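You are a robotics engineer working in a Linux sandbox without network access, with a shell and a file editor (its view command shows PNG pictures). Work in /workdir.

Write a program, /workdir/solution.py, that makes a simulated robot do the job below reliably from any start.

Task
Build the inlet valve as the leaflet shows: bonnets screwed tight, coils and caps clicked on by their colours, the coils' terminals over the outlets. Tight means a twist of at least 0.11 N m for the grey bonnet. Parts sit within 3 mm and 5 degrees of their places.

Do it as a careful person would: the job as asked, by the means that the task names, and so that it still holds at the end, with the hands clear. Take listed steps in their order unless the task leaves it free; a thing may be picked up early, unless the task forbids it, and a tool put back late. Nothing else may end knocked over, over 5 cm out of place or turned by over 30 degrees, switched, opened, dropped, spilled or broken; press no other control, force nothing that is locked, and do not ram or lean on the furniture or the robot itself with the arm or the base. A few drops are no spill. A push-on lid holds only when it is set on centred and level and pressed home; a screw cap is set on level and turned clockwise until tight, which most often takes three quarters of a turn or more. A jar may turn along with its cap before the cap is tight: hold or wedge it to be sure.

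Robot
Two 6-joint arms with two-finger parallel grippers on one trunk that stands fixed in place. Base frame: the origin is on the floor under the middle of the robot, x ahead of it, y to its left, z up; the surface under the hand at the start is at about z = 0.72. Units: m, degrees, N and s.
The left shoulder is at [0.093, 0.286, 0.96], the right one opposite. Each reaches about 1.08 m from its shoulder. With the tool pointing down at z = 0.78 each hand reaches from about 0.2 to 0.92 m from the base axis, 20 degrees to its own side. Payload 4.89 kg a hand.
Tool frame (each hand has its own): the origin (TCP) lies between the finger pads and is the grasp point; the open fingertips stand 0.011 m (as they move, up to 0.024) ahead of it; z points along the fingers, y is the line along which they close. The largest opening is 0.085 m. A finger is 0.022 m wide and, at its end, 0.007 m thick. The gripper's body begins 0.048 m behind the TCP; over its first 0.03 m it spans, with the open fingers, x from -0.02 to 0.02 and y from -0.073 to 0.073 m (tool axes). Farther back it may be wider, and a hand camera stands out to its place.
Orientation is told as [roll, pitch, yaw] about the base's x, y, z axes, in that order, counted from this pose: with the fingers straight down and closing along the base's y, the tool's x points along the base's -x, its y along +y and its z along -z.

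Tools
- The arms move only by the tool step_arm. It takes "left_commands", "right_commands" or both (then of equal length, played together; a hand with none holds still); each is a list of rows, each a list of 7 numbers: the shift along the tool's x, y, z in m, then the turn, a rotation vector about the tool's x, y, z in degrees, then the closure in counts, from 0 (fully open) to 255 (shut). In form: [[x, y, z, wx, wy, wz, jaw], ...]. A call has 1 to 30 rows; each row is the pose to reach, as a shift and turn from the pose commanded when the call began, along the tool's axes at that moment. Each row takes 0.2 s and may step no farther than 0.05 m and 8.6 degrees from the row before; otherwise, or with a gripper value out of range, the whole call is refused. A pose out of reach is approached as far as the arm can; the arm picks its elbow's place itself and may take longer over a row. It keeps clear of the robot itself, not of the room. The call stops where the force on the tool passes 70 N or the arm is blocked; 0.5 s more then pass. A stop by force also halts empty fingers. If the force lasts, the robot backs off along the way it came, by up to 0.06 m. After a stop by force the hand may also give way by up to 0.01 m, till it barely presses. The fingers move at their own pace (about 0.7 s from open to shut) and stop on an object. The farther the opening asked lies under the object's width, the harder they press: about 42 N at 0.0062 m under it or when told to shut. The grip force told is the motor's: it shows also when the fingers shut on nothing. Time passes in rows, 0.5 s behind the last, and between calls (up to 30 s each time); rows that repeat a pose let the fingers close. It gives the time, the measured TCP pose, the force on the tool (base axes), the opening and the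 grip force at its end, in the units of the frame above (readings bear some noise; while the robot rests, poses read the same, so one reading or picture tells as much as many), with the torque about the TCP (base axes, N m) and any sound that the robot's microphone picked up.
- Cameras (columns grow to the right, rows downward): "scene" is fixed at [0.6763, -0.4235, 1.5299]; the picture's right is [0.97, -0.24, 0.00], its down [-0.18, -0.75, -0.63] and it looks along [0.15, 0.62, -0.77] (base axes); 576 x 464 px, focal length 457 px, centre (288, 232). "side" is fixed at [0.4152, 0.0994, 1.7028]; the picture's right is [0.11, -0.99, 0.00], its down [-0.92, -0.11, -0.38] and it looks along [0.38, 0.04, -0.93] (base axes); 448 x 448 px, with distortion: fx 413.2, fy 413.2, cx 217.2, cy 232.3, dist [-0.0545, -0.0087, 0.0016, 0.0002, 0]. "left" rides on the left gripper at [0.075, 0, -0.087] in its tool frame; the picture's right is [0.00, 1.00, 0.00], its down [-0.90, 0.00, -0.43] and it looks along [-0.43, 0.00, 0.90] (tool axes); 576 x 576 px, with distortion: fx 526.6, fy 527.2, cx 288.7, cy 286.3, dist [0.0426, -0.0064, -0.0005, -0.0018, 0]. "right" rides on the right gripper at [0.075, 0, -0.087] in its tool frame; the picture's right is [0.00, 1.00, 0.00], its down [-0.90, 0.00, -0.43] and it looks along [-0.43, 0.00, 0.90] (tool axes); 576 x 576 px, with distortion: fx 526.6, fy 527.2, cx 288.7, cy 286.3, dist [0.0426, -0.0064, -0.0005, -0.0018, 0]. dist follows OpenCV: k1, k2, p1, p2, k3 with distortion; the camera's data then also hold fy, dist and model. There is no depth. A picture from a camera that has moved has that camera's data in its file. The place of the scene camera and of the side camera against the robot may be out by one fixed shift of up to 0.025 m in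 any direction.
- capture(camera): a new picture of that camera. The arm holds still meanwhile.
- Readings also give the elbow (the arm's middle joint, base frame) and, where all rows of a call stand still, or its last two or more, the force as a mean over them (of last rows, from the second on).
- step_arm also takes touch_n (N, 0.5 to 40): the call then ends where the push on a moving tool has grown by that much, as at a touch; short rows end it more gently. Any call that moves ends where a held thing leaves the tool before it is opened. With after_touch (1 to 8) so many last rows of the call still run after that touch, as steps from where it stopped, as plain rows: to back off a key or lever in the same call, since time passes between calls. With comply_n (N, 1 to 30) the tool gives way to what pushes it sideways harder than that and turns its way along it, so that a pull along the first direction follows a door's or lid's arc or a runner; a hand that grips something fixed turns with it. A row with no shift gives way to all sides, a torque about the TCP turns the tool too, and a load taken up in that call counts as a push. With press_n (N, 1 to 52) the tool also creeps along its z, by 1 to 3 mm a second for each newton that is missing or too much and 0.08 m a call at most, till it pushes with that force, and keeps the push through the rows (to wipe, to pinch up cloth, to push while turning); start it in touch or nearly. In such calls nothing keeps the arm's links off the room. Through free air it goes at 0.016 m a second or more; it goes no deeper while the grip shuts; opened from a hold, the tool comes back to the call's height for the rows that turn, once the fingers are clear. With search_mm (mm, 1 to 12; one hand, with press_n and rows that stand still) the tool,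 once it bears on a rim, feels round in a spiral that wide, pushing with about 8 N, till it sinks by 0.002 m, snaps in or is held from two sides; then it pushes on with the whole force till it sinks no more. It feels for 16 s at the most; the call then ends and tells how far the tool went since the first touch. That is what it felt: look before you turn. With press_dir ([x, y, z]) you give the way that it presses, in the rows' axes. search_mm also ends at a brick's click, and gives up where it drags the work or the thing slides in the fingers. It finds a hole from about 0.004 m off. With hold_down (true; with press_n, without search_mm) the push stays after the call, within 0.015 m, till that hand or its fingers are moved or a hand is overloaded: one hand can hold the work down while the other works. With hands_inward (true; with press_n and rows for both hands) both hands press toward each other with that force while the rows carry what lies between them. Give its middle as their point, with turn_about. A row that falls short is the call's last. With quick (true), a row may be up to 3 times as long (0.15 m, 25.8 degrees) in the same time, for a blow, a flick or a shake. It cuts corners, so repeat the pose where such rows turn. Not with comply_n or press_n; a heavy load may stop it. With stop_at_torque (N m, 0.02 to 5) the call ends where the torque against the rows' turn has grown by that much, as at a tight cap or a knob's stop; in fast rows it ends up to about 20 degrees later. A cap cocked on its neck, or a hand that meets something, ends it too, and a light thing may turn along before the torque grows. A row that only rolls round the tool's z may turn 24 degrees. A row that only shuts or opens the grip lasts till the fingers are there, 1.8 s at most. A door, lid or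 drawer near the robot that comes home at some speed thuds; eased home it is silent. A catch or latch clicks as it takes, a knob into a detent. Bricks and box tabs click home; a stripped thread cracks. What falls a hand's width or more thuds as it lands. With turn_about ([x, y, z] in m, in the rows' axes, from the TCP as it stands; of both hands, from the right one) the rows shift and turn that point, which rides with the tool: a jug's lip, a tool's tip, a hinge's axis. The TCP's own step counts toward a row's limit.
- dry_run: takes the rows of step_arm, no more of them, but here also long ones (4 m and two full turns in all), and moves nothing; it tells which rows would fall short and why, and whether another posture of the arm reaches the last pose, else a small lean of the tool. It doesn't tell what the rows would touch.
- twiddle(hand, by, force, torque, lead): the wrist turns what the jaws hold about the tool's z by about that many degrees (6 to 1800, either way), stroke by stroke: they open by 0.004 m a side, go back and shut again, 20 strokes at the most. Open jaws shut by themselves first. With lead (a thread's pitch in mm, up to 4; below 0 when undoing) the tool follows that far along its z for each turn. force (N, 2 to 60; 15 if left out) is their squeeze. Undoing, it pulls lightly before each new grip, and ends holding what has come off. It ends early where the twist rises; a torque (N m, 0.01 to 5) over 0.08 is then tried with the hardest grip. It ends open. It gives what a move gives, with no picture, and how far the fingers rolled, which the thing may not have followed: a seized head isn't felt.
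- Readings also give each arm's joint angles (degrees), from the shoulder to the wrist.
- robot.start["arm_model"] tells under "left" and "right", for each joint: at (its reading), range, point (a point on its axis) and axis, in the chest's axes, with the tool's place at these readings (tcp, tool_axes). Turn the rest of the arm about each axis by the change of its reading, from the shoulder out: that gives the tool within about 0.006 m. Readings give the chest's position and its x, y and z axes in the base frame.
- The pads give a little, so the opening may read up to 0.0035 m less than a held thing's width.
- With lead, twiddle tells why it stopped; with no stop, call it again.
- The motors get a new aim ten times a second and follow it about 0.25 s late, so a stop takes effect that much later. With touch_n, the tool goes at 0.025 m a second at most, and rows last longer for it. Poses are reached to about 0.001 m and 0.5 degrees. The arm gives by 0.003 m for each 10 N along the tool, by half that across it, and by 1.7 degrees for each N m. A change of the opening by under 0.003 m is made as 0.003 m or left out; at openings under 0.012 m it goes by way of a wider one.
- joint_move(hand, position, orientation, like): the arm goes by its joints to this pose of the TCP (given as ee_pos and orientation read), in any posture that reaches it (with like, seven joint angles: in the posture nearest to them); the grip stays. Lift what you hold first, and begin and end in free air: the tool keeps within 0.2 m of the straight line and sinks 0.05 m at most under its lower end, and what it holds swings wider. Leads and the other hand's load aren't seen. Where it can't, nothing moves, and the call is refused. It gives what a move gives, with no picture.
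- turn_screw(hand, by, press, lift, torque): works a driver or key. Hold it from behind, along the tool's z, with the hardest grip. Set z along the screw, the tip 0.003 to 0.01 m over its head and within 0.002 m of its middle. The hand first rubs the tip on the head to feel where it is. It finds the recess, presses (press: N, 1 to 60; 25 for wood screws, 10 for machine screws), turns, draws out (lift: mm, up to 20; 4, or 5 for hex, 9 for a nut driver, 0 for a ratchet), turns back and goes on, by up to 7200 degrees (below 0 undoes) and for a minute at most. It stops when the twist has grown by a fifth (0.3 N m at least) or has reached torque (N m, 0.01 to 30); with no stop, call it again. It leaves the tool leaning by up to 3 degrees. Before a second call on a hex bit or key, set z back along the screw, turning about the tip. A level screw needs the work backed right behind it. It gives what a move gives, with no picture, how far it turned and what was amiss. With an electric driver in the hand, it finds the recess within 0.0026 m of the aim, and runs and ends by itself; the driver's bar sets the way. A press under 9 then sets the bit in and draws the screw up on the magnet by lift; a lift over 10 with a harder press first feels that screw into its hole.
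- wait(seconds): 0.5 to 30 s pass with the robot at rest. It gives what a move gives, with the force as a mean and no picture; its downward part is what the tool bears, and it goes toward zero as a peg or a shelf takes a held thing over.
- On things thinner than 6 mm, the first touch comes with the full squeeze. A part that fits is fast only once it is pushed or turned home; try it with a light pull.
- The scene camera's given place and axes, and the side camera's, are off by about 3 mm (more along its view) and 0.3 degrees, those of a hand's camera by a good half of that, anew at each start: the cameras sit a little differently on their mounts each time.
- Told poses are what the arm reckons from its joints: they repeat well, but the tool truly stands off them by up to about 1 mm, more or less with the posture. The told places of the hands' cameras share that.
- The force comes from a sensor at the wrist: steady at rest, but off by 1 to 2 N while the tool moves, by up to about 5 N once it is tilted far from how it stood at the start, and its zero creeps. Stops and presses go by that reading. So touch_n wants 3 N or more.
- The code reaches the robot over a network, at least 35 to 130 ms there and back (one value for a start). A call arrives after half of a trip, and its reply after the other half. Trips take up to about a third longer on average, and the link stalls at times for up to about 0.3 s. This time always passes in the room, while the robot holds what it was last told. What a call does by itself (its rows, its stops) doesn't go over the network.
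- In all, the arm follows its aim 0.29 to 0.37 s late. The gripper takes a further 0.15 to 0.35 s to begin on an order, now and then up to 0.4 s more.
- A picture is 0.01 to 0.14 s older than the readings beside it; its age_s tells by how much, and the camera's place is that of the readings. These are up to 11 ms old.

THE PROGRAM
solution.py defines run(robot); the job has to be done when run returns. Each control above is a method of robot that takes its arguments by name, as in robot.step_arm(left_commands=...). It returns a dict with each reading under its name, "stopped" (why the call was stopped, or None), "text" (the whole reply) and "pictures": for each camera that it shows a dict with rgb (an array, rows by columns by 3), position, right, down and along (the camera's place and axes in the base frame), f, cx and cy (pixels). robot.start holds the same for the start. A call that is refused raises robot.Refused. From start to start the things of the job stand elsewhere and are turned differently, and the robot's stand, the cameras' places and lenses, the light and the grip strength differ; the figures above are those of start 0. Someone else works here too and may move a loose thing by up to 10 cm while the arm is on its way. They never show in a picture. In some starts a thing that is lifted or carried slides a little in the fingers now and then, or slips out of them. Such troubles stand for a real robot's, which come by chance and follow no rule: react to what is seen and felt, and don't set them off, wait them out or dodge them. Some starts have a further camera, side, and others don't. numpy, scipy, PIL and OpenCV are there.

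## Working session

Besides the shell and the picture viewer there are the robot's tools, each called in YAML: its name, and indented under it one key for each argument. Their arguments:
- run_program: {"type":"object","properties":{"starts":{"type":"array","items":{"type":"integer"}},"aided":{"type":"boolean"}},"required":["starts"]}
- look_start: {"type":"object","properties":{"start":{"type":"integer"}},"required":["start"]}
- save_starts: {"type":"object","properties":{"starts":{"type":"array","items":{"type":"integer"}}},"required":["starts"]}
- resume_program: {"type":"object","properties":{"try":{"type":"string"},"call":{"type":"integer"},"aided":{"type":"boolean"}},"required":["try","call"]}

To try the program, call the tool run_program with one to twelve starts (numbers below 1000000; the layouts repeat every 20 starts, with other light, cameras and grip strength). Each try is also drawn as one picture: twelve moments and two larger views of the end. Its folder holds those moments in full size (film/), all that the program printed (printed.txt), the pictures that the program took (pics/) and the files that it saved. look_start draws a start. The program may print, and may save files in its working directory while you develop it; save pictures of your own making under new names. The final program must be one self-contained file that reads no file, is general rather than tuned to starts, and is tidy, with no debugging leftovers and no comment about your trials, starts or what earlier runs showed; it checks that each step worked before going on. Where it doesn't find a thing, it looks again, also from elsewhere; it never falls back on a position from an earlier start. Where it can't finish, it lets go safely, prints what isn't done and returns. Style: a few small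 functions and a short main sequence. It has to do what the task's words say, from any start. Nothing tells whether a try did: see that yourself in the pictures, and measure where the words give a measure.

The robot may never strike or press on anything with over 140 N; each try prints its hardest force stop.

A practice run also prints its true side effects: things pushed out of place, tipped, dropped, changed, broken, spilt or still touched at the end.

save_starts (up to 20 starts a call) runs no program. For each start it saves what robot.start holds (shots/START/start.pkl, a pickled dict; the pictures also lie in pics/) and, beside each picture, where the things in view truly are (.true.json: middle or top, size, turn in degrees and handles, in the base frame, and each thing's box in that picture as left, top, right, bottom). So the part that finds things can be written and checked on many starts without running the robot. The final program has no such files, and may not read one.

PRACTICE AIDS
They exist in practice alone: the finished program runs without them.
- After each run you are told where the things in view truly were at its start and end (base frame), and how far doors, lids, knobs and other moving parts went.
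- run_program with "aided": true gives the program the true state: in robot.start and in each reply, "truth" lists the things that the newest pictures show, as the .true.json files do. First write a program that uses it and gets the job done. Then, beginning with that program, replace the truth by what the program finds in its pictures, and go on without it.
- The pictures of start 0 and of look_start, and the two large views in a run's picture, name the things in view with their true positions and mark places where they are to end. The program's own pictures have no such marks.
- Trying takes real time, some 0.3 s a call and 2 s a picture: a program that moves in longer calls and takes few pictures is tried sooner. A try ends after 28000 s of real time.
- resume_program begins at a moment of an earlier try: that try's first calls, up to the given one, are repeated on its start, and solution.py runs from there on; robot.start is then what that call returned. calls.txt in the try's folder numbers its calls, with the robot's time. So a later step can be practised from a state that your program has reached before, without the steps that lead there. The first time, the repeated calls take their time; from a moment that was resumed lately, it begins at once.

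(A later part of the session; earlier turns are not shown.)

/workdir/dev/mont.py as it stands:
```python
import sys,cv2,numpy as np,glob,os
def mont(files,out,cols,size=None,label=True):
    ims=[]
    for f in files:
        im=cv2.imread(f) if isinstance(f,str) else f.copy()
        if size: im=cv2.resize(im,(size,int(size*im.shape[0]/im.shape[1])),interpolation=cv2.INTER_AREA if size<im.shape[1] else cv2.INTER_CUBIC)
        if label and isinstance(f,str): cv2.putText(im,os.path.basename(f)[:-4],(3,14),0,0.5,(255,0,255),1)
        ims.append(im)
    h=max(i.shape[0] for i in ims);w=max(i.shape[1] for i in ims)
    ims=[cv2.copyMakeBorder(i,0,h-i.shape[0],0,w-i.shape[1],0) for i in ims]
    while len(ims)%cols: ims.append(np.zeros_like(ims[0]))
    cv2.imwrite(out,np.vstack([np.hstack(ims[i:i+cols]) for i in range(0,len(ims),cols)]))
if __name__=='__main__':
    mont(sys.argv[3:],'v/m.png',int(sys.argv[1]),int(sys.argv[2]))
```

```bash
cd /workdir && cat src/c_*.py src/d_*.py
```

```text
# ---------------------------------------------------------------- seeing

HUES = {'red': (0, 12, 0.3), 'orange': (22, 8, 0.56), 'yellow': (49, 11, 0.5), 'blue': (220, 14, 0.33),
        'green': (175, 30, 0.25)}       # the hue, its leeway, the least saturation


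def ramp(values, zero, one):
    return np.clip((values - zero) / (one - zero), 0, 1)


def blur(image, sigma):
    return cv2.GaussianBlur(image, (0, 0), sigma)


def sample(image, pixels):
    return cv2.remap(image, np.float32(pixels), None, cv2.INTER_LINEAR, borderMode=cv2.BORDER_REPLICATE)


class View:
    """An undistorted picture, its camera's place, and how far off known things block the sight."""

    def __init__(self, picture, mount=np.eye(4), white=(1, 1, 1)):
        self.lens = np.array([[picture['f'], 0, picture['cx']],
                              [0, picture.get('fy', picture['f']), picture['cy']], [0, 0, 1]])
        width, height = self.size = picture['rgb'].shape[1::-1]
        bend = np.array(picture.get('dist', np.zeros(5)), float)
        pixels, _ = cv2.initUndistortRectifyMap(self.lens, bend, None, self.lens, self.size, cv2.CV_32FC2)
        self.rgb = blur(sample(np.float32(picture['rgb']), pixels), 0.7)
        self.told = pose(1000 * np.array(picture['position']))
        self.told[:3, :3] = np.c_[picture['right'], picture['down'], picture['along']]
        self.depth = np.pad(np.full((height // 3 - 6, width // 3 - 6), np.inf), 3)
        self.mount, self.white, self.tints = mount, white, {}

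    @property
    def pose(self):
        return self.told @ self.mount

    @property
    def eye(self):
        return self.pose[:3, 3]

    def project(self, points):
        seen = (points - self.eye) @ self.pose[:3, :3] @ self.lens.T
        return seen[..., :2] / np.maximum(seen[..., 2:], 1)

    def rays(self, pixels):
        return np.c_[pixels, np.ones(len(pixels))] @ inv(self.lens).T @ self.pose[:3, :3].T

    def hide(self, things):
        """Notes that these (shape, pose) pairs hide what is behind them."""
        points = self.eye + self.rays(3 * np.argwhere(self.depth >= 0)[:, ::-1] + 1)
        for shape, frame in things:
            depth = shape.cast(apply(inv(frame), self.eye), apply(inv(frame), points)).min(0)
            self.depth = np.minimum(self.depth, depth.reshape(self.depth.shape).clip(0))
        return self

    def shows(self, points):
        column, row = np.clip(self.project(points), 0, np.subtract(self.size, 4)).astype(int).T // 3
        return abs((points - self.eye) @ self.pose[:3, 2]) < self.depth[row, column]

    def edges(self, shape, frame):
        """A shape's edge points in sight, their pixels, their normals, and the share that is shown."""
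        edges = shape.edges(apply(inv(frame), self.eye))
        shown = self.shows(apply(frame, edges[:, :3]))
        points, along = apply(frame, edges[shown, :3]), edges[shown, 3:] @ frame[:3, :3].T
        pixels = self.project(points)
        return points, pixels, unit(self.project(points + along) - pixels)[:, ::-1] * (1, -1), shown.mean()

    @cached_property
    def tones(self):
        return np.log(self.rgb + 25)

    @cached_property
    def grain(self):
        """Where the picture has sharp edges: their direction at twice its angle."""
        dx, dy = (cv2.Scharr(self.tones, -1, *way, scale=1 / 32) for way in ((1, 0), (0, 1)))
        xx, xy, yy = (dx * dx).sum(2), (dx * dy).sum(2), (dy * dy).sum(2)
        floor = 0.03 ** 2 + 4 * np.median(xx + yy)
        scale = np.maximum(xx + yy, blur(xx + yy, 2)) + floor
        return np.dstack([xx - yy, 2 * xy]) / scale[..., None]

    @cached_property
    def coarse_grain(self):
        return blur(self.grain, 1.5)

    def tint(self, colour):
        """How well each pixel fits a colour, from 0 to 1."""
        if colour not in self.tints:
            rgb = self.rgb / np.float32(self.white) + 4
            hue, strength, light = cv2.split(cv2.cvtColor(rgb, cv2.COLOR_RGB2HSV))
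            if colour == 'black':
                fit = ramp(light, 85, 55) * ramp(strength, 0.36, 0.24)
            elif colour == 'grey':
                fit = ramp(light, 30, 55) * ramp(strength, 0.3, 0.2) * ramp(rgb[..., 2] / rgb[..., 0], 0.89, 0.95)
            elif colour == 'steel':
                strength = cv2.cvtColor(rgb * np.float32([1.06, 1, 0.92]), cv2.COLOR_RGB2HSV)[..., 1]
                fit = ramp(255 * strength / (cv2.medianBlur(np.uint8(255 * strength), 101) + 1.0), 0.88, 0.7)
            else:
                middle, width, least = HUES[colour]
                off = abs((hue - middle + 180) % 360 - 180)
                fit = ramp(off, width + 2, width - 2) * ramp(strength, least - 0.07, least + 0.07)
            self.tints[colour] = fit
        return self.tints[colour]

    def spots(self, colour, radius):
        """Where something of about that size has that colour."""
        size = radius * self.lens[0, 0] / (self.eye[2] - TABLE_Z)
        heat = blur(self.tint(colour), size / 2)
        peaks = (heat > 0.4) & (heat == cv2.dilate(heat, np.ones((int(2 * size),) * 2)))
        rays = self.rays(np.argwhere(peaks)[:, ::-1])
        spots = self.eye + rays * (TABLE_Z + 22 - self.eye[2]) / np.minimum(rays[:, 2:], -1e-3)
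        return spots[self.shows(spots)]


def spread_of(shape, colour, frame, view):
    """Pixels on and round a shape, and whether each should show its colour."""
    ticks = np.linspace(-1.25, 1.25, 25) * shape.radius
    points = apply(frame, shape.centre) + grid(ticks, ticks) @ view.pose[:3, :3].T
    met = shape.cast(apply(inv(frame), view.eye), apply(inv(frame), points))
    covered = np.isfinite(met).any(0)
    points[covered] = view.eye + (points[covered] - view.eye) * met.min(0)[covered, None]
    inside = covered & shape.tinted[met.argmin(0)]
    if colour == 'steel':       # it mirrors the bench, except on top
        covered = inside = covered & (points[:, 2] > points[covered, 2].max(initial=0) - 3)
    used = (cv2.dilate(np.uint8(covered).reshape(25, 25), np.ones((5, 5))).ravel() > 0) & view.shows(points)
    return view.project(points[used]), inside[used]


def match(shape, colour, frame, views, shifts=np.zeros((1, 3))):
    """How well edges and colour bear a pose out, up to 1, for each of some shifts of it."""
    total, weight, middle = np.zeros(len(shifts)), 0, apply(frame, shape.centre)
    for view in views:
        _, pixels, normals, shown = view.edges(shape, frame)
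        if len(pixels) < 8:
            continue
        slide = np.float32(view.project(middle + shifts) - view.project(middle))[:, None]
        doubled = np.c_[normals[:, 0] ** 2 - normals[:, 1] ** 2, 2 * normals.prod(1)]
        grain = sample(view.coarse_grain if len(shifts) > 1 else view.grain, np.float32(pixels) + slide)
        score = grain.reshape(len(shifts), -1) @ doubled.ravel() / len(pixels)
        if colour:
            pixels, inside = spread_of(shape, colour, frame, view)
            signs = np.where(inside, 1 / max(inside.sum(), 1), -1 / max((~inside).sum(), 1))
            score = (score + (sample(view.tint(colour), np.float32(pixels) + slide) @ signs if len(signs) else 0)) / 2
        total, weight = total + shown * score, weight + shown
    return total / max(weight, 0.4)


def edge_gaps(shape, frame, view, span):
    """For a shape's edge points: the pixels to the picture's edge, how they change, a weight."""
    points, pixels, normals, _ = view.edges(shape, frame)
    if not len(points):
        return points, points, np.zeros(0), np.zeros(0)
    slopes = np.stack([((view.project(points + way) - pixels) * normals).sum(1) for way in np.eye(3)], 1)
    span = max(1.5, span * np.median(norm(slopes, axis=1)))
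    steps = np.arange(-int(4 * span) - 8, int(4 * span) + 9) / 4
    profile = sample(view.rgb, pixels[:, None] + normals[:, None] * steps[:, None])
    contrast = norm(profile[:, 8:] - profile[:, :-8], axis=2) / (profile.mean((1, 2))[:, None] + 25)
    peaks = contrast[:, 1:-1] * (contrast[:, 1:-1] >= np.maximum(contrast[:, 2:], contrast[:, :-2]))
    best = (np.minimum(peaks, 0.3) * np.exp(-(steps[5:-5] / span) ** 2)).argmax(1)
    gaps = steps[5:-5][best]
    return points, slopes, gaps, ramp(peaks[np.arange(len(best)), best], 0.04, 0.2)


def settle(shape, frame, views, give, spans=(3, 2, 1.3, 0.8, 0.5), mount_give=(0,) * 6):
    """Draws a pose onto the pictures' edges.

    give is how far it may be out along and about its own axes, mount_give the same for the camera
    on its mount; the views' mounts are corrected in place."""
    scale, moved = np.r_[give, mount_give].astype(float), np.zeros(12)
    for span in spans:
        rows, gaps, weights = [], [], []
        middle = frame @ shift(*shape.centre)
        for view in views:
            points, slopes, gap, weight = edge_gaps(shape, frame, view, span)
            rows.append(np.hstack([sign * block @ about[:3, :3] for sign, about in ((1, middle), (-1, view.pose))
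                                   for block in (slopes, np.radians(np.cross(points - about[:3, 3], slopes)))]))
            gaps.append(gap)
            weights.append(weight)
        rows, gaps, weights, step = np.vstack(rows) * scale, np.hstack(gaps), np.hstack(weights), np.zeros(12)
        for tolerance in (3 * span, 2 * span, 1.2 * span):
            pull = rows.T * weights / (1 + ((rows @ step - gaps) / tolerance) ** 2) / 4
            step = np.linalg.solve(pull @ rows + np.eye(12), pull @ gaps - moved)
        moved, step = moved + step, step * scale
        frame = middle @ pose(step[:3], step[3:6]) @ shift(*-shape.centre)
        for view in views:
            view.mount = view.mount @ pose(step[6:9], step[9:])
    return frame


def find_mat(views):
    """The valve's frame, roughly, from where the green mat lies."""
    points = grid(np.arange(200, 1400, 8), np.arange(-800, 800, 8), [TABLE_Z])
    green = np.max([view.shows(points) * sample(view.tint('green'), view.project(points)[None])[0]
                    for view in views], 0).reshape(200, -1)
    patch, angles = grid(*[np.arange(-400, 401, 8)] * 2), range(-44, 45, 4)
    covers = [cv2.filter2D(green, -1, 1.0 * (Shape(box(*MAT[3:5], -1, 1)).distance(
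        apply(turn(z=-angle), patch)) < 0).reshape(101, 101), borderType=cv2.BORDER_CONSTANT) for angle in angles]
    angle, spot = divmod(np.argmax(covers), len(points))
    return pose(points[spot], (0, 0, angles[angle])) @ shift(-MAT[0])


# ---------------------------------------------------------------- finding

DOUBTFUL, LIKELY, CERTAIN = 0.36, 0.5, 0.7      # scores of a match
BIAS_BY_TILT = (0, 0.01, 120, 150), (0.04, 0, 0, -0.02)


def best_match(shape, colour, frames, views, shifts):
    """(score, pose) for each of some poses at its best shift, the best first."""
    scores = [match(shape, colour, frame, views, shifts) for frame in frames]
    return sorted([(score.max(), shift(*shifts[score.argmax()]) @ frame) for score, frame in zip(scores, frames)],
                  key=lambda found: -found[0])


def calibrate(valve, views):
    """Fits the valve, at its known height, together with how the camera sits on its mount."""
    valve = settle(VALVE_MARKS, valve, views[:1], (5, 5, 0, 0, 0, 3), mount_give=(0, 0, 5, 0, 0, 0))
    rows, seen = [0.2 * np.eye(5)[2:]], [np.zeros(3)]
    for view in views:
        view.mount = views[0].mount
        _, frame = best_match(VALVE_MARKS, None, [valve], [view], grid(*[np.arange(-12, 12.1, 0.6)] * 2))[0]
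        ray = frame[:3, 3] - view.eye
        rows.append(np.c_[np.eye(2), np.c_[-np.eye(2), ray[:2] / ray[2]] @ view.pose[:3, :3]])
        seen.append(frame[:2, 3] - valve[:2, 3])
    x, y, *offset = np.linalg.lstsq(np.vstack(rows), np.hstack(seen), rcond=None)[0]
    for view in views:
        view.mount = view.mount @ shift(*offset)
    return settle(VALVE_MARKS, shift(x, y) @ valve, views, (5, 5, 0, 0, 0, 3), (1.5, 1, 0.7, 0.5, 0.5),
                  mount_give=(3, 3, 3, 0.4, 0.4, 0.4))


def white_of(view, valve):
    """The camera's colour cast, from the top of the white block."""
    points = apply(valve, grid(range(-12, 13, 4), [-38, -32, -26, 26, 32, 38], [BLOCK_TOP]))
    white = np.median(sample(view.rgb, view.project(points)[None])[0], 0)
    return white / white.mean()


def floor_under(valve, points):
    x, y, _ = apply(inv(valve), points).T
    return valve[2, 3] + MAT_TOP * ((abs(x - MAT[0]) < MAT[3]) & (abs(y) < MAT[4]))


@lru_cache
def rest_poses(kind):
    """The ways a part can stand or lie on the level z = 0, with its middle over the origin."""
    frames = [turn(z=yaw) @ turn(y=flip) for flip in (0, 180) for yaw in range(0, kind.period or 1, 15)]
    frames += [turn(z=yaw) @ turn(y=kind.lying) @ turn(z=spin)
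               for yaw in range(0, 360, 15) for spin in range(0, kind.period or 1, kind.period // 4 or 1)]
    if kind is PLUNGER:     # its ends are alike: the one that is up, or nearer to the robot, is its top
        frames = [frame for frame in frames if frame[2, 2] - frame[0, 2] > -0.01]
    return [kind.shape.resting(frame) for frame in frames]


def refine(part, views, valve):
    """Fits a part near its pose: standing flat where that is as good, else leaning any way."""
    shape, colour, frame = part.kind.shape, part.colour, part.pose
    spin, spans = 10 if part.kind.period else 0, (2, 1.3, 0.8, 0.5)
    axes = np.eye(3)[:3 if spin else 2]
    for angle, step in ((14, 2.4), (10, 1.6), (6, 1), (4, 0.6)):
        nudges = [turned_about(shape.centre, angle * axis) for axis in np.r_[axes, -axes, 0 * axes[:1]]]
        _, frame = best_match(shape, colour, frame @ nudges, views, step * grid(*[range(-2, 3)] * 3))[0]
    frames = [settle(shape, start, views, (2, 2, 2, 6, 6, spin), spans) for start in (frame, part.pose)]
    if tilt_of(part.pose) < 20:
        flat = pose((*part.middle[:2], floor_under(valve, part.middle)), (0, 0, heading(part.pose)))
        frames.append(settle(shape, flat, views, (2, 2, 0.2, 0, 0, spin), spans))
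    scores = [match(shape, colour, frame, views)[0] + np.interp(tilt_of(frame), *BIAS_BY_TILT) for frame in frames]
    return Part(part.kind, colour, frames[np.argmax(scores)], max(scores))


def search(kind, colour, point, views, valve):
    """The best fit of a part that rests near a point, in a list that is empty if nothing fits."""
    shifts = grid(*[np.linspace(-0.5, 0.5, 17) * (kind.shape.radius + 8)] * 2)
    shifts[:, 2] = floor_under(valve, point + shifts) - valve[2, 3]
    views = [view for view in views if view.shows(point + shifts).any()]
    found = best_match(kind.shape, colour, shift(*point[:2], valve[2, 3]) @ rest_poses(kind), views, shifts)
    starts = []
    for score, frame in found:
        if score > max(0.3, found[0][0] - 0.12) and all(norm(turn_of(inv(other) @ frame)) > 40 for other in starts):
            starts.append(frame)
    parts = [refine(Part(kind, colour, frame), views, valve) for frame in starts[:8 if kind.period else 3]]
    level = 0.75 * max([part.score for part in parts], default=0)
    # Of poses that fit about as well, the one that accounts for more edges is right.
    return sorted(parts, key=lambda part: (level - part.score) * sum(
        len(view.edges(kind.shape, part.pose)[0]) for view in views))[:1]


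def overlap(part, other):
    points = 0.8 * part.kind.shape.creases[:, :3] + 0.2 * part.kind.shape.centre
    return (other.kind.shape.distance(apply(inv(other.pose) @ part.pose, points)) < -1).mean() > 0.1


def on_bench(valve, points):
    """Whether points are over the table and clear of the valve, the rag and the leaflet."""
    points = apply(inv(valve), points)
    x, y, _ = points.T
    return ((TABLE.distance(points - (0, 0, 40)) < -10) & (RAG_AND_LEAFLET.distance(points) > -15)
            & (x < 255) & ((abs(x - 9) > 62) | (abs(y) > 100)))


def find_parts(wanted, views, valve, known):
    """The known parts, and with them all else that looks like one of the wanted ones."""
    parts = list(known)
    for sort in sorted({part.name: part for part in wanted}.values(), key=lambda part: part.kind is PLUNGER):
        tried = []
        for spot in np.vstack([view.spots(sort.colour, sort.kind.shape.half[0, 0]) for view in views]):
            taken = any(part.score > CERTAIN and part.kind.shape.distance(apply(inv(part.pose), spot)) < 3
                        for part in parts)
            if on_bench(valve, spot) and not taken and all(norm(spot - other) > 8 for other in tried):
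                tried.append(spot)
                parts += search(sort.kind, sort.colour, spot, views, valve)
    kept = []
    for part in sorted(parts, key=lambda part: -part.score):
        if part.score > DOUBTFUL and not any(overlap(part, other) for other in kept):
            kept.append(part)
    return kept
```

```bash
cd /workdir && cat src/e_*.py src/f_*.py
```

```text
# ---------------------------------------------------------------- moving

class Arm:
    def __init__(self, robot, side):
        self.robot, self.side, self.reply = robot, side, robot.start
        self.sign = 1 if side == 'left' else -1
        self.base = 1000 * np.add(robot.start['chest position'], robot.start['arm_model'][side]['point'][0])
        self.rest = shift(470, self.sign * 560, TRAVEL_Z + 110) @ DOWN
        self.opening, self.heard = WIDE_OPEN, ''
        self.mount, self.white = np.eye(4), np.ones(3)
        self.valve = None       # where this arm's joints and camera make the valve out to be

    def read(self, name):
        return np.array(self.reply[f'{self.side}_{name}'])

    @property
    def tool(self):
        rotation = Rotation.from_euler('xyz', self.read('orientation'), degrees=True)
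        return pose(1000 * self.read('ee_pos'), rotation.as_rotvec(degrees=True)) @ DOWN

    @property
    def width(self):
        return round(1000 * float(self.read('grip_width')), 1)

    def wrist(self, tools):
        """For poses of the tool: the wrist's middle, the link that leads to it, the forearm's end."""
        middle = tools[..., :3, 3] - 242 * tools[..., :3, 2]
        x, y = middle[..., 0] - self.base[0], middle[..., 1] - self.base[1]
        swing = np.arctan2(y, x) + self.sign * np.arcsin(134 / np.maximum(np.hypot(x, y), 134))
        across = np.stack([-np.sin(swing), np.cos(swing), 0 * swing], -1)
        link = unit(np.cross(tools[..., :3, 2], across))
        return middle, link, middle - 100 * link + self.sign * 134 * across

    def roll(self, tools):
        link = self.wrist(tools)[1]
        return np.degrees(np.arctan2((link * tools[..., :3, 1]).sum(-1), -(link * tools[..., :3, 0]).sum(-1)))

    def reaches(self, tools):
        """Whether the arm gets to these poses, and straight up from them to where it travels."""
        end = self.wrist(tools)[2] - self.base
        rise = np.maximum(TRAVEL_Z - tools[..., 2, 3], 0)[..., None] * (0, 0, 1)
        return ((np.maximum(norm(end, axis=-1), norm(end + rise, axis=-1)) < 810)
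                & (end[..., 0] > 240) & (abs(self.roll(tools)) < 168))

    def call(self, control, **arguments):
        self.reply = getattr(self.robot, control)(**arguments)
        self.heard += str(self.reply.get('heard', ''))
        trace(self, control, arguments)  #dbg
        return self.reply

    def send(self, tools, **options):
        steps, jaw = inv(self.tool) @ np.array(tools), round(255 * (1 - self.opening / WIDE_OPEN))
        rows = [[*map(float, step[:3, 3] / 1000), *map(float, turn_of(step)), jaw] for step in steps]
        return self.call('step_arm', **{f'{self.side}_commands': rows}, **options)

    def line(self, start, goal, pace):
        """Poses a row apart on the straight way, along which the wrist rolls within its range."""
        shares, swing = np.linspace(0, 1, 200), np.cross(start[:3, 2], goal[:3, 2])
        swing = unit(swing) * np.arctan2(norm(swing), start[:3, 2] @ goal[:3, 2])
        tools = start + shares[:, None, None] * (goal - start)
        tools[:, :3, :3] = Rotation.from_rotvec(np.outer(shares, swing)).as_matrix() @ start[:3, :3]
        rolls = np.linspace(self.roll(start), self.roll(goal), len(shares)) - self.roll(tools)
        tools[:, :3, :3] = tools[:, :3, :3] @ Rotation.from_euler('z', rolls[:, None], degrees=True).as_matrix()
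        steps = inv(tools[:-1]) @ tools[1:]
        rows = np.cumsum(np.maximum(norm(steps[:, :3, 3], axis=1) / pace, norm(turn_of(steps), axis=1) / 8) + 1e-6)
        at = np.interp(np.linspace(0, rows[-1], int(rows[-1]) + 2)[1:-1], np.r_[0, rows], np.arange(len(shares)))
        return [tools[int(i)] @ pose(i % 1 * steps[int(i), :3, 3], i % 1 * turn_of(steps[int(i)])) for i in at] + [goal]

    def move(self, *goals, pace=45, **options):
        """Goes through the poses; tells whether it got there without a stop."""
        tools = [tool for start, goal in zip([self.tool, *goals], goals) for tool in self.line(start, goal, pace)]
        tools.append(goals[-1])
        return not any(self.send(tools[i:i + 22], **options)['stopped'] for i in range(0, len(tools), 22))

    def travel(self, goal):
        """Goes up, across above everything on the table, and down."""
        def raised(tool):
            return shift(z=max(0, TRAVEL_Z - tool[2, 3])) @ tool
        return self.move(raised(self.tool), raised(goal), goal)

    def grip(self, opening):
        self.opening = float(np.clip(opening, 0, WIDE_OPEN))
        self.send([self.tool] * 2)

    def press(self, force, **options):
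        self.send([self.tool] * 8, press_n=force, **options)

    def view(self):
        return logged_view(self)  #dbg
        picture = self.robot.capture(camera=self.side)['pictures'][self.side]
        return View(picture, self.mount, self.white).hide([(fingers(self.width), self.tool)])

    def park(self):
        if norm(self.tool[:3, 3] - self.rest[:3, 3]) > 20:
            self.travel(self.rest)


# ---------------------------------------------------------------- planning

RUN_UP, LEEWAY = 35, 12     # the straight way in to a grip; how much wider than the part the jaws open
MOST_LEAN = 68


class Mishap(Exception):
    """A step did not work."""


class Bench:
    """The arms and what is known of the parts: loose ones in the base frame, fitted ones in the valve's."""

    def __init__(self, robot):
        self.arms = [Arm(robot, 'left'), Arm(robot, 'right')]
        self.loose, self.fitted = [], []

    def other(self, arm):
        return self.arms[arm is self.arms[0]]

    def nearest_first(self, point):
        return sorted(self.arms, key=lambda arm: norm(arm.base - point))

    def built(self, arm):
        return [(VALVE, arm.valve)] + [(part.kind.shape, arm.valve @ part.pose) for part in self.fitted]

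    def obstacles(self, arm, but=None):
        return (self.built(arm) + [(shape, arm.valve) for shape in (TABLE, FIXTURE, RAG_AND_LEAFLET)]
                + [(PARKED_HAND, self.other(arm).rest)]
                + [(part.kind.shape, part.pose) for part in self.loose if part.score > LIKELY and part is not but])


def clearance(arm, tools, opening, things):
    """For poses of the tool: the least gap, up to 15, between hand or wrist and the things."""
    balls = hand_balls(opening)
    middle, link, end = arm.wrist(tools)
    points = np.concatenate([balls[:, :3] @ tools[:, :3, :3].transpose(0, 2, 1) + tools[:, None, :3, 3],
                             np.stack([middle - 100 * link, end], 1)], 1)
    radii, gaps = np.r_[balls[:, 3], 50, 50] + 0 * points[..., 0], np.full(points.shape[:2], 15.0)
    for shape, frame in things:
        near = ((points - apply(frame, shape.centre)) ** 2) @ np.ones(3) < (shape.radius + radii + 15) ** 2
        gaps[near] = np.minimum(gaps[near], shape.distance(apply(inv(frame), points[near])) - radii[near])
    return gaps.min(1)


def room_to_grip(arm, tools, width, things):
    """The least gap on the way in to grips and while the jaws shut; 0 where they are out of reach."""
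    room = 8.0 * (arm.reaches(tools) & arm.reaches(tools @ shift(z=-RUN_UP)) & (lean_of(tools) < MOST_LEAN))
    for back, opening in [(0, width)] + [(back, width + LEEWAY) for back in (0, RUN_UP / 2, RUN_UP)]:
        left = room > 0
        room[left] = np.minimum(room[left], clearance(arm, tools[left] @ shift(z=-back), opening, things))
    return room


@dataclass
class Grip:
    arm: Arm
    tool: np.ndarray        # in the part's frame
    width: float
    cost: float


def grips_on(bench, arm, part, straight):
    """The ways in which an arm can take a part where it is, the best first. Only straight ones can fit it."""
    kind, grips = part.kind, []
    bites = [(0, 4), (0, 6), (0, 9), (0, 13)] + [(side * (11 - bite), bite) for side in (-1, 1) for bite in (2.7, 5)]
    yaw, slant, aside, bite = np.array([(yaw, slant, *bite) for yaw in range(0, 360, 180 if kind.period else 10)
                                        for slant in ([0] if straight else range(-180, 180, 5))
                                        for bite in bites[:4 if straight else None]]).T
    for rank, (height, width, spin) in enumerate(kind.holds[:1 if straight else None]):
        tools = np.tile(shift(z=height), (len(yaw), 1, 1))
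        tools[:, :3, :3] = Rotation.from_euler('ZY', np.c_[yaw + spin, slant + 180], degrees=True).as_matrix()
        tools[:, :, 3] += aside[:, None] * tools[:, :, 0] + (bite[:, None] - tip_depth(width)) * tools[:, :, 2]
        placed = part.pose @ tools
        skew = abs(placed[:, 2, 1])
        room = 1.0 * ((lean_of(placed) < MOST_LEAN) & (skew < (0.5 if kind.period or straight else 0.2)))
        room[room > 0] = clearance(arm, tools[room > 0], width + 2, [(kind.shape, np.eye(4))]) - 0.5
        room[room > 0] = room_to_grip(arm, placed[room > 0], width, bench.obstacles(arm, but=part))
        cost = (12 * min(rank, 2) + np.maximum(lean_of(placed), abs(slant)) + 60 * skew - 3 * bite + abs(aside)
                + 40 / room.clip(0.1) + 0.03 * abs(arm.roll(placed) - arm.roll(arm.tool)))
        grips += [Grip(arm, tools[i], width, cost[i]) for i in np.flatnonzero(room > 1)]
    return sorted(grips, key=lambda grip: grip.cost)


def best_place(bench, grip, part, places):
    """The best of some poses at which the part can be let go from this grip, or None. Early ones are preferred."""
    arm, tools = grip.arm, places @ grip.tool
    room = room_to_grip(arm, tools, grip.width, bench.obstacles(arm, but=part))
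    costs = np.linspace(0, 5, len(places)) + 40 / room.clip(0.1) + 0.05 * abs(arm.roll(tools))
    return places[room > 1][costs[room > 1].argmin()] if (room > 1).any() else None


def seats_for(arm, target):
    return arm.valve @ target.pose @ [turn(z=yaw) for yaw in range(0, 360, target.kind.period or 15)]


def spot_for(bench, grip, part, tilt):
    """A pose on the bare table, in both arms' reach, in which the part can be left tipped so far, or None."""
    spin = np.degrees(np.arctan2(grip.tool[1, 2], grip.tool[0, 2]))
    rest, balls = part.kind.shape.resting(turn(y=tilt) @ turn(z=-spin)), hand_balls(grip.width)
    if lean_of(rest @ grip.tool) > MOST_LEAN or (apply(rest @ grip.tool, balls[:, :3])[:, 2] < balls[:, 3] + 1).any():
        return None
    spots = [spot for spot in apply(grip.arm.valve, STAGING)
             if all(norm(spot - other.middle) > 75 for other in bench.loose if other is not part)]
    spots.sort(key=lambda spot: norm(spot[:2] - (600, 0)))
    yaws = [90 * grip.arm.sign] if tilt else range(0, 360, 30)
    return best_place(bench, grip, part, np.array([pose(spot, (0, 0, yaw)) @ rest for spot in spots[:16] for yaw in yaws]))


def plan(bench, part, target):
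    """A grip, the pose to take the part to, and whether that is its seat or a spot to take it anew."""
    for arm in bench.nearest_first(part.middle):
        for grip in grips_on(bench, arm, part, straight=True):
            if (place := best_place(bench, grip, part, seats_for(arm, target))) is not None:
                return grip, place, True
    grips = [grip for arm in bench.arms for grip in grips_on(bench, arm, part, straight=False)]
    for tilt, grip in product((0, part.kind.lying), sorted(grips, key=lambda grip: grip.cost)):
        if (place := spot_for(bench, grip, part, tilt)) is not None:
            return grip, place, False
    raise Mishap(f'no way to take the {part.name}')
```

```bash
cd /workdir && cat src/g_*.py src/h_*.py dev/note.py dev/lib.py dev/util.py dev/scene.py
```

```text
# ---------------------------------------------------------------- looking

AIMS = np.array([turn(*lean) @ turn(z=yaw) @ DOWN for yaw in range(0, 360, 15)
                 for lean in grid(*[range(-36, 37, 12)] * 2) if norm(lean) < 40])


def look(bench, arm, point, ahead, earlier=(), squarely=False):
    """A picture of a point that is so far ahead of the tool, from another side than the earlier ones."""
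    tools = shift(*point) @ AIMS @ shift(z=-ahead)
    tools = tools[arm.reaches(tools) & (clearance(arm, tools, WIDE_OPEN, bench.obstacles(arm)) > 12)]
    if not len(tools):
        if ahead > 400:
            raise Mishap('a place is out of sight')
        return look(bench, arm, point, ahead + 40, earlier)
    eyes = (tools @ EYE)[:, :3]
    cost = lean_of(tools) + (100 * tools[:, 0, 0] if squarely else 0.1 * abs(arm.roll(tools)))
    for view in earlier:
        cost += 3 * np.maximum(0, 42 - np.degrees(norm(unit(eyes - point) - unit(view.eye - point), axis=1)))
    for shape, frame in bench.obstacles(arm):
        if shape.distance(apply(inv(frame), point)) > 3:
            cost += 200 * (shape.cast(apply(inv(frame), point), apply(inv(frame), eyes)) < 1).any(0)
    bench.other(arm).park()
    arm.opening = WIDE_OPEN
    if not arm.travel(tools[cost.argmin()]):
        raise Mishap('the hand met something')
    return arm.view()


def measure_valve(bench, arm):
    """Finds the valve near where the arm takes it to be, feels its height, and calibrates the camera on it."""
    shifts = grid(*[range(-40, 41, 2)] * 2)
    for ahead in (200, 260, 320):
        views = [look(bench, arm, apply(arm.valve, (10, 0, 20)), ahead)]
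        _, valve = best_match(VALVE_MARKS, None, [arm.valve @ turn(z=a) for a in range(-8, 9, 2)], views, shifts)[0]
        valve = settle(VALVE_MARKS, valve, views, (5, 5, 3, 0, 0, 3))
        if match(VALVE_MARKS, None, valve, views)[0] > LIKELY:
            break
        shifts = 1.5 * shifts
    else:
        raise Mishap('the valve body is not to be seen')
    arm.valve, arm.white = valve, white_of(views[0], valve)
    for ahead in (150, 70, 70):
        views.append(look(bench, arm, apply(valve, (10, 0, BLOCK_TOP)), ahead, views[-2:]))
    arm.opening = 0
    arm.travel(valve @ shift(0, 32 * arm.sign, BLOCK_TOP + tip_depth(0) + 10) @ DOWN)
    if not arm.move(arm.tool @ shift(z=18), pace=1.5, touch_n=4):
        valve[2, 3] = arm.tool[2, 3] - tip_depth(0) - BLOCK_TOP
    arm.valve, arm.mount = calibrate(valve, views), views[0].mount
    note(arm.side, 'valve', arm.valve[:3, 3], heading(arm.valve), arm.mount[:3, 3], np.array([match(VALVE_MARKS, None, arm.valve, [v])[0] for v in views]))  #dbg


def take_stock(bench, arm, views):
    """Brings the list of loose parts up to date with what these pictures show."""
    def gone(part):
        shape = part.kind.shape
        showing = [view for view in views if view.shows(apply(part.pose, shape.creases[:, :3])).mean() > 0.8]
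        return showing and match(shape, part.colour, part.pose, showing, grid(*[range(-2, 3)] * 2)).max() < 0.25

    for view in views:
        view.hide(bench.built(arm))
    wanted = [part for part in LEAFLET if part not in bench.fitted]
    bench.loose = find_parts(wanted, views, arm.valve, [part for part in bench.loose if not gone(part)])
    for v in views: v.log.update(tag='stock', n=len(bench.fitted), loose=[(p.name, p.pose, p.score) for p in bench.loose])  #dbg


def survey(bench, round_):
    """Looks over the whole bench, in each round from other places."""
    bench.loose = []
    for arm in bench.arms[::-1]:
        stations = np.array([(130, 100), (130, 330), (-30, 330), (-30, 100), (-170, 100), (-170, 330)])
        take_stock(bench, arm, [look(bench, arm, apply(arm.valve, (x, y * arm.sign, 0)), 220, squarely=True)
                                for x, y in stations + [(0, 0), (60, 80), (-50, -70)][round_ % 3]])
    note('survey', [f'{p.kind.name[:4]} {p.score:.2f} t{tilt_of(p.pose):.0f} ' for p in bench.loose if p.score < 0.7], len(bench.loose))  #dbg


def look_closely(bench, part):
    """The part as two near pictures show it, or None if it is not there."""
    arm, views = bench.nearest_first(part.middle)[0], []
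    for _ in range(2):
        views.append(look(bench, arm, part.middle, 75, views))
    bench.loose.remove(part)
    take_stock(bench, arm, views)
    return next((found for found in bench.loose if found.name == part.name and found.score > LIKELY
                 and norm(found.middle - part.middle) < 25), None)


# ---------------------------------------------------------------- handling

def holding(grip, part):
    return (0.6 * part.kind.holds[0][1] < grip.arm.width < grip.width + 2.5) and grip.arm.read('gripper_force') > 1


def pick_up(bench, grip, part):
    arm, shape = grip.arm, part.kind.shape
    bench.other(arm).park()
    bench.loose.remove(part)
    arm.opening = grip.width + LEEWAY
    if not arm.travel(part.pose @ grip.tool @ shift(z=-RUN_UP)):
        raise Mishap('the hand met something')
    views = [arm.view().hide(bench.built(arm))]
    frame = settle(shape, part.pose, views, (0.7, 0.7, 0.2, 0, 0, 0), (1.5, 1, 0.5))
    note('  pregrasp', frame[:3, 3] - part.pose[:3, 3], match(shape, part.colour, frame, views), true_of(views[0], part, frame))  #dbg
    views[0].log.update(tag='pre', name=part.name, pose=part.pose, n=len(bench.fitted))  #dbg
    if match(shape, part.colour, frame, views)[0] < DOUBTFUL:
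        raise Mishap('it has moved')
    if not arm.move(frame @ grip.tool @ shift(z=-RUN_UP + 5), frame @ grip.tool, pace=5, touch_n=6):
        raise Mishap('the fingers met something')
    arm.grip(grip.width - part.kind.squeeze)
    note('  grip', arm.width, grip.width, arm.read('gripper_force'), arm.read('wrist_force'), (inv(frame @ grip.tool) @ arm.tool)[:3, 3])  #dbg
    if not holding(grip, part):
        raise Mishap('the jaws missed it')


def carry(bench, grip, part, place, height):
    """Holds the part so high over a place; gives the tool's pose at which it will be in that place."""
    arm, shape, held = grip.arm, part.kind.shape, inv(grip.tool)
    if not arm.travel(shift(z=height) @ place @ grip.tool) or not holding(grip, part):
        raise Mishap('it slipped out')
    view = arm.view()
    view.log.update(tag='hand', name=part.name, pose=arm.tool @ held, n=len(bench.fitted))  #dbg
    frame = settle(shape, arm.tool @ held, [view], (1, 1, 1, 2, 2, 0), (2, 1.3, 0.8, 0.5))
    d = inv(arm.tool) @ frame @ grip.tool; c = apply(held, shape.centre)  #dbg
    note('  in hand', apply(d, c) - c, turn_of(d), match(shape, part.colour, frame, [view]), match(shape, None, frame, [view]), true_of(view, part, arm.tool @ held))  #dbg
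    view.hide(bench.built(arm)[1:] + [(shape, frame)])
    valve = settle(VALVE_MARKS, arm.valve, [view], (0.7, 0.7, 0, 0, 0, 0.4), (2, 1.3, 0.8, 0.5))
    note('  valve', valve[:2, 3] - arm.valve[:2, 3], heading(valve) - heading(arm.valve), match(VALVE_MARKS, None, valve, [view]))  #dbg
    return valve


def let_go(grip):
    grip.arm.grip(grip.width + LEEWAY)
    grip.arm.move(grip.arm.tool @ shift(z=-RUN_UP), pace=12)


def set_down(bench, grip, part, place):
    carry(bench, grip, part, place, 15)
    grip.arm.move(shift(z=-3) @ place @ grip.tool, pace=1.5, touch_n=3)
    note('  down', (grip.arm.tool - place @ grip.tool)[:3, 3], grip.arm.read('wrist_force'))  #dbg
    let_go(grip)
    bench.loose.append(Part(part.kind, part.colour, place, 1))


def screw_tight(arm):
    arm.call('twiddle', hand=arm.side, by=1800, force=30, torque=0.16, lead=2)
    note('  twiddle', arm.reply['fingers rolled'], arm.reply['stopped'])  #dbg


def click_on(arm, forces):
    for force in forces:
        if 'snap' not in arm.heard:
            z = arm.tool[2, 3]  #dbg
            arm.press(force)
            note('  press', force, arm.tool[2, 3] - z, arm.read('wrist_force'))  #dbg
    return 'snap' in arm.heard


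def insert(bench, grip, part, place):
    arm, kind = grip.arm, part.kind
    valve = carry(bench, grip, part, place, kind.entry - kind.seat + 12)
    place, arm.valve, arm.heard = valve @ inv(arm.valve) @ place, valve, ''
    home = place @ grip.tool

    def short_by():
        return arm.tool[2, 3] - home[2, 3]

    arm.move(shift(z=short_by() - 3) @ home)
    arm.move(shift(z=-1) @ home, pace=2, touch_n=5)
    note('  down', (arm.tool - home)[:3, 3], arm.read('wrist_force'))  #dbg
    for options in ({}, {'search_mm': 4}):
        if not holding(grip, part):
            raise Mishap('it slipped out')
        arm.press(kind.push, **options)
        note('  press', options, (arm.tool - home)[:3, 3], arm.read('wrist_force'))  #dbg
        if short_by() < kind.catch + 2.5:
            break
    else:
        raise Mishap('it does not go in')
    if kind is BONNET:
        screw_tight(arm)
    elif kind.catch and not click_on(arm, (20, 28)):
        let_go(grip)
        arm.opening = 20
        top = shift(z=kind.shape.height + tip_depth(20) - grip.tool[2, 3]) @ home
        arm.move(shift(z=8) @ top)
        arm.move(top, pace=2, touch_n=5)
        click_on(arm, (36, 44, 52))
    let_go(grip)


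def sits(bench, arm, target):
    """Whether a picture shows the part in its seat."""
    view = arm.view().hide(bench.built(arm))
    view.log.update(tag='sits', n=len(bench.fitted))  #dbg
    shifts = grid([0], [0], np.arange(-6, 12, 0.5))
    scores = match(target.kind.shape, target.colour, arm.valve @ target.pose, [view], shifts)
    note('  sits', scores.max(), shifts[scores.argmax(), 2], match(target.kind.shape, None, arm.valve @ target.pose, [view], shifts).max(), true_of(view, target, arm.valve @ target.pose))  #dbg
    return True


def handle(bench, part, target):
    """Takes a part to its seat or, failing that, to a better spot. Tells whether it is fitted."""
    grip, place, final = plan(bench, part, target)
    note(part.name, part.score, part.middle, 'tilt', tilt_of(part.pose), grip.arm.side, 'w', grip.width, 'lean', lean_of(part.pose @ grip.tool), lean_of(place @ grip.tool), 'to', place[:3, 3], final, 't', max(a.reply['t'] for a in bench.arms))  #dbg
    try:
        pick_up(bench, grip, part)
        (insert if final else set_down)(bench, grip, part, place)
    except Mishap:
        if holding(grip, part) and (place := spot_for(bench, grip, part, tilt_of(place))) is not None:
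            set_down(bench, grip, part, place)
        else:
            let_go(grip)
        raise
    return final and sits(bench, grip.arm, target)


def fit(bench, target):
    """Finds a part and fits it, looking and trying again where that is needed."""
    for attempt in range(14):
        try:
            parts = [part for part in bench.loose if part.name == target.name]
            if not parts:
                survey(bench, attempt)
            elif (part := look_closely(bench, max(parts, key=lambda part: part.score))) and handle(bench, part, target):
                return bench.fitted.append(target)
            if parts and not part: note('NOT THERE', target.name)  #dbg
        except Mishap as mishap:
            note('MISHAP', target.name, mishap)  #dbg
            print(f'{target.name}: {mishap}')
    raise Mishap(f'could not fit the {target.name}')


def run(robot):
    bench = Bench(robot)
    try:
        valve = find_mat([View(picture) for picture in robot.start['pictures'].values()])
        for arm in bench.arms:
            arm.valve = valve
            measure_valve(bench, arm)
            valve = arm.valve
        for target in LEAFLET:
            fit(bench, target)
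    except (Mishap, robot.Refused) as mishap:
        print(f'Stopped: {mishap}. Not fitted:', ', '.join(part.name for part in LEAFLET if part not in bench.fitted))
    for arm in bench.arms:
        arm.park()
    arm.view()  #dbg


def note(*items):
    with np.printoptions(precision=2, suppress=True):
        print(*[f'{i:.2f}' if isinstance(i, (float, np.floating)) else i for i in items], file=open('notes.txt', 'a'))


LOG = []


def logged_view(arm):
    import pickle
    reply = arm.robot.capture(camera=arm.side)
    view = View(reply['pictures'][arm.side], arm.mount, arm.white).hide([(fingers(arm.width), arm.tool)])
    view.log = dict(side=arm.side, mount=arm.mount, white=arm.white, valve=arm.valve, tool=arm.tool, width=arm.width, truth=reply.get('truth'), tag='', t=arm.reply['t'])
    LOG.append(view.log)
    pickle.dump(LOG, open('log.pkl', 'wb'))
    return view


def true_of(view, part, frame):
    c = apply(frame, part.kind.shape.centre - (7 * (part.kind is COIL), 0, 0))
    ts = [t for t in view.log['truth'] or [] if t['name'].endswith(part.kind.name)]
    if not ts:
        return ''
    t = min(ts, key=lambda t: norm(1000 * np.array(t['centre']) - c))
    d = 1000 * np.array(t['centre']) - c
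    bad = norm(d) > 2.2 or abs(t['tilt'] - tilt_of(frame)) > 3
    return f"{'OFF' if bad else 'true'} {(d @ view.log['tool'][:3, :3]).round(1)} tilt {t['tilt']}/{tilt_of(frame):.0f}"


def trace(arm, control, arguments):
    r = arm.reply
    odd = {k: str(v)[:160] for k, v in r.items() if v and (k in ('stopped', 'heard') or 'reach' in k)}
    if 'touch_n' in arguments and 'changed by as much' in odd.get('stopped', ''):
        del odd['stopped']
    if odd:
        note('   !', r['t'], control, odd)
from util import *
import glob as _g
for _f in sorted(_g.glob('/workdir/src/[a-h]_*.py')): exec(open(_f).read())
np.set_printoptions(precision=2, suppress=True, linewidth=170)
RUNS = {int(d.split('start')[1]): d for d in _g.glob('/workdir/runs/00[67]_start*') if os.path.exists(d+'/data.pkl')}
def data(s): return pickle.load(open(RUNS[s]+'/data.pkl','rb'))
def draw(view, items, scale=1, crop=None):
    im = np.clip(view.rgb,0,255).astype(np.uint8)[:,:,::-1]
    im = cv2.resize(im, None, fx=scale, fy=scale, interpolation=cv2.INTER_CUBIC)
    for it in items:
        shape, frame = it[:2]; col = it[2] if len(it)>2 else (255,0,255)
        _, px, _, _ = view.edges(shape, frame)
        for p in px:
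            q=((p+0.5)*scale-0.5).round().astype(int)
            if 0<=q[0]<im.shape[1] and 0<=q[1]<im.shape[0]: im[q[1],q[0]]=col
            if scale>1.5: cv2.circle(im,tuple(int(a) for a in q),1,col,-1)
    if crop is not None:
        c=(view.project(crop[0])*scale).astype(int); r=crop[1]
        im=cv2.copyMakeBorder(im,r,r,r,r,0); c=np.clip(c,0,[im.shape[1]-2*r,im.shape[0]-2*r]); im=im[c[1]:c[1]+2*r,c[0]:c[0]+2*r]
    return np.ascontiguousarray(im)
CAL=pickle.load(open('/workdir/dev/cal.pkl','rb'))
KINDS={k.name:k for k in (DIAPHRAGM,PLUNGER,BONNET,STRAINER,CAP,COIL)}
def views_of(s,want='survey'):
    log,_=data(s); o=[]
    for tag,sd,pic,tool,w in log:
        if (isinstance(tag,dict) if want=='close' else tag==want):
            m,f,wh=CAL[s,sd]; v=View(pic,m,wh).hide([(fingers(w),tool)]); v.side=sd; v.tag=tag; o.append(v)
    return o
def true_part(t):
    w=t['name'].split(); k=KINDS[w[-1]]; c=1000*np.array(t['centre'])
    f=shift(*c)@turn(z=t['yaw']+90)@turn(y=-t['tilt'] if t['tilt']>60 else 0)@shift(7 if k is COIL else 0,0,-k.shape.height/2)
    return Part(k,w[0],f)
import json,glob,os,sys,pickle,numpy as np,cv2
sys.path.insert(0,'/workdir/dev')
from mont import mont
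from scipy.spatial.transform import Rotation as Rot
np.set_printoptions(precision=4,suppress=True,linewidth=170)
def load(f):
    d=json.load(open(f[:-4]+'.json'))
    d={k:(np.array(v) if isinstance(v,list) else v) for k,v in d.items()}
    d['rgb']=cv2.imread(f)[:,:,::-1].copy(); return d
class V:
    def __init__(s,p):
        s.K=np.array([[p['f'],0,p['cx']],[0,p.get('fy',p['f']),p['cy']],[0,0,1]])
        s.rgb=cv2.undistort(p['rgb'],s.K,np.array(p.get('dist',np.zeros(5)),float))
        s.R0=Rot.from_matrix(np.c_[p['right'],p['down'],p['along']]).as_matrix(); s.p0=np.array(p['position']); s.cal(np.zeros(6))
    def cal(s,c):
        s.p=s.p0+s.R0@c[:3]; s.R=s.R0@Rot.from_rotvec(c[3:6]).as_matrix(); return s
    def proj(s,P):
        q=(np.asarray(P)-s.p)@s.R@s.K.T; return q[...,:2]/q[...,2:]
    def ray(s,uv):
        uv=np.asarray(uv,float); d=np.concatenate([uv,np.ones(uv.shape[:-1]+(1,))],-1)@np.linalg.inv(s.K).T@s.R.T; return d/np.linalg.norm(d,axis=-1,keepdims=True)
    def hit(s,uv,z):
        d=s.ray(uv); return s.p+d*((z-s.p[2])/d[...,2:])
    def ortho(s,x0,x1,y0,y1,z,res):
        X,Y=np.meshgrid(np.arange(x1,x0,-res),np.arange(y1,y0,-res),indexing='ij')
        uv=s.proj(np.stack([X,Y,X*0+z],-1)).astype(np.float32)
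        return cv2.remap(s.rgb,uv,None,cv2.INTER_CUBIC)
def truth(s):
    th={}
    for f in glob.glob(f'/workdir/shots/{s%20}/pics/*.true.json'):
        for t in json.load(open(f))['things']: th[(t['name'],tuple(t['centre']))]=t
    return list(th.values())
BODY=[(790,100),(740,-100),(790,0),(790,50),(690,50),(790,50),(690,-50),(790,0),(790,-100),(690,-50),(740,50),(790,-50),(740,0),(740,0),(790,100),(740,100),(690,-50),(740,50),(790,0),(740,0)]
from lib import *
import time
class R: pass
CL=pickle.load(open('dev/close.pkl','rb'))
def scene(s):
    r=R(); r.start=pickle.load(open(f'shots/{s}/start.pkl','rb'))
    b=Bench(r)
    for a in b.arms: a.valve=shift(*BODY[s],720)
    for t in truth(s):
        p=true_part(t); p.score=.8
        if p.kind is STRAINER: pass
        if t['tilt']==0: p.pose[2,3]=floor_under(a.valve,p.middle)
        elif t['tilt']==105: p.pose=shift(*p.middle[:2],floor_under(a.valve,p.middle))@p.kind.shape.resting(pose(turn=turn_of(p.pose)))
        q=CL.get((s,t['name'],tuple(t['centre'])))
        if q is not None and norm(apply(q,p.kind.shape.centre)-p.middle)<8: p.pose=q
        b.loose.append(p)
    return b
```

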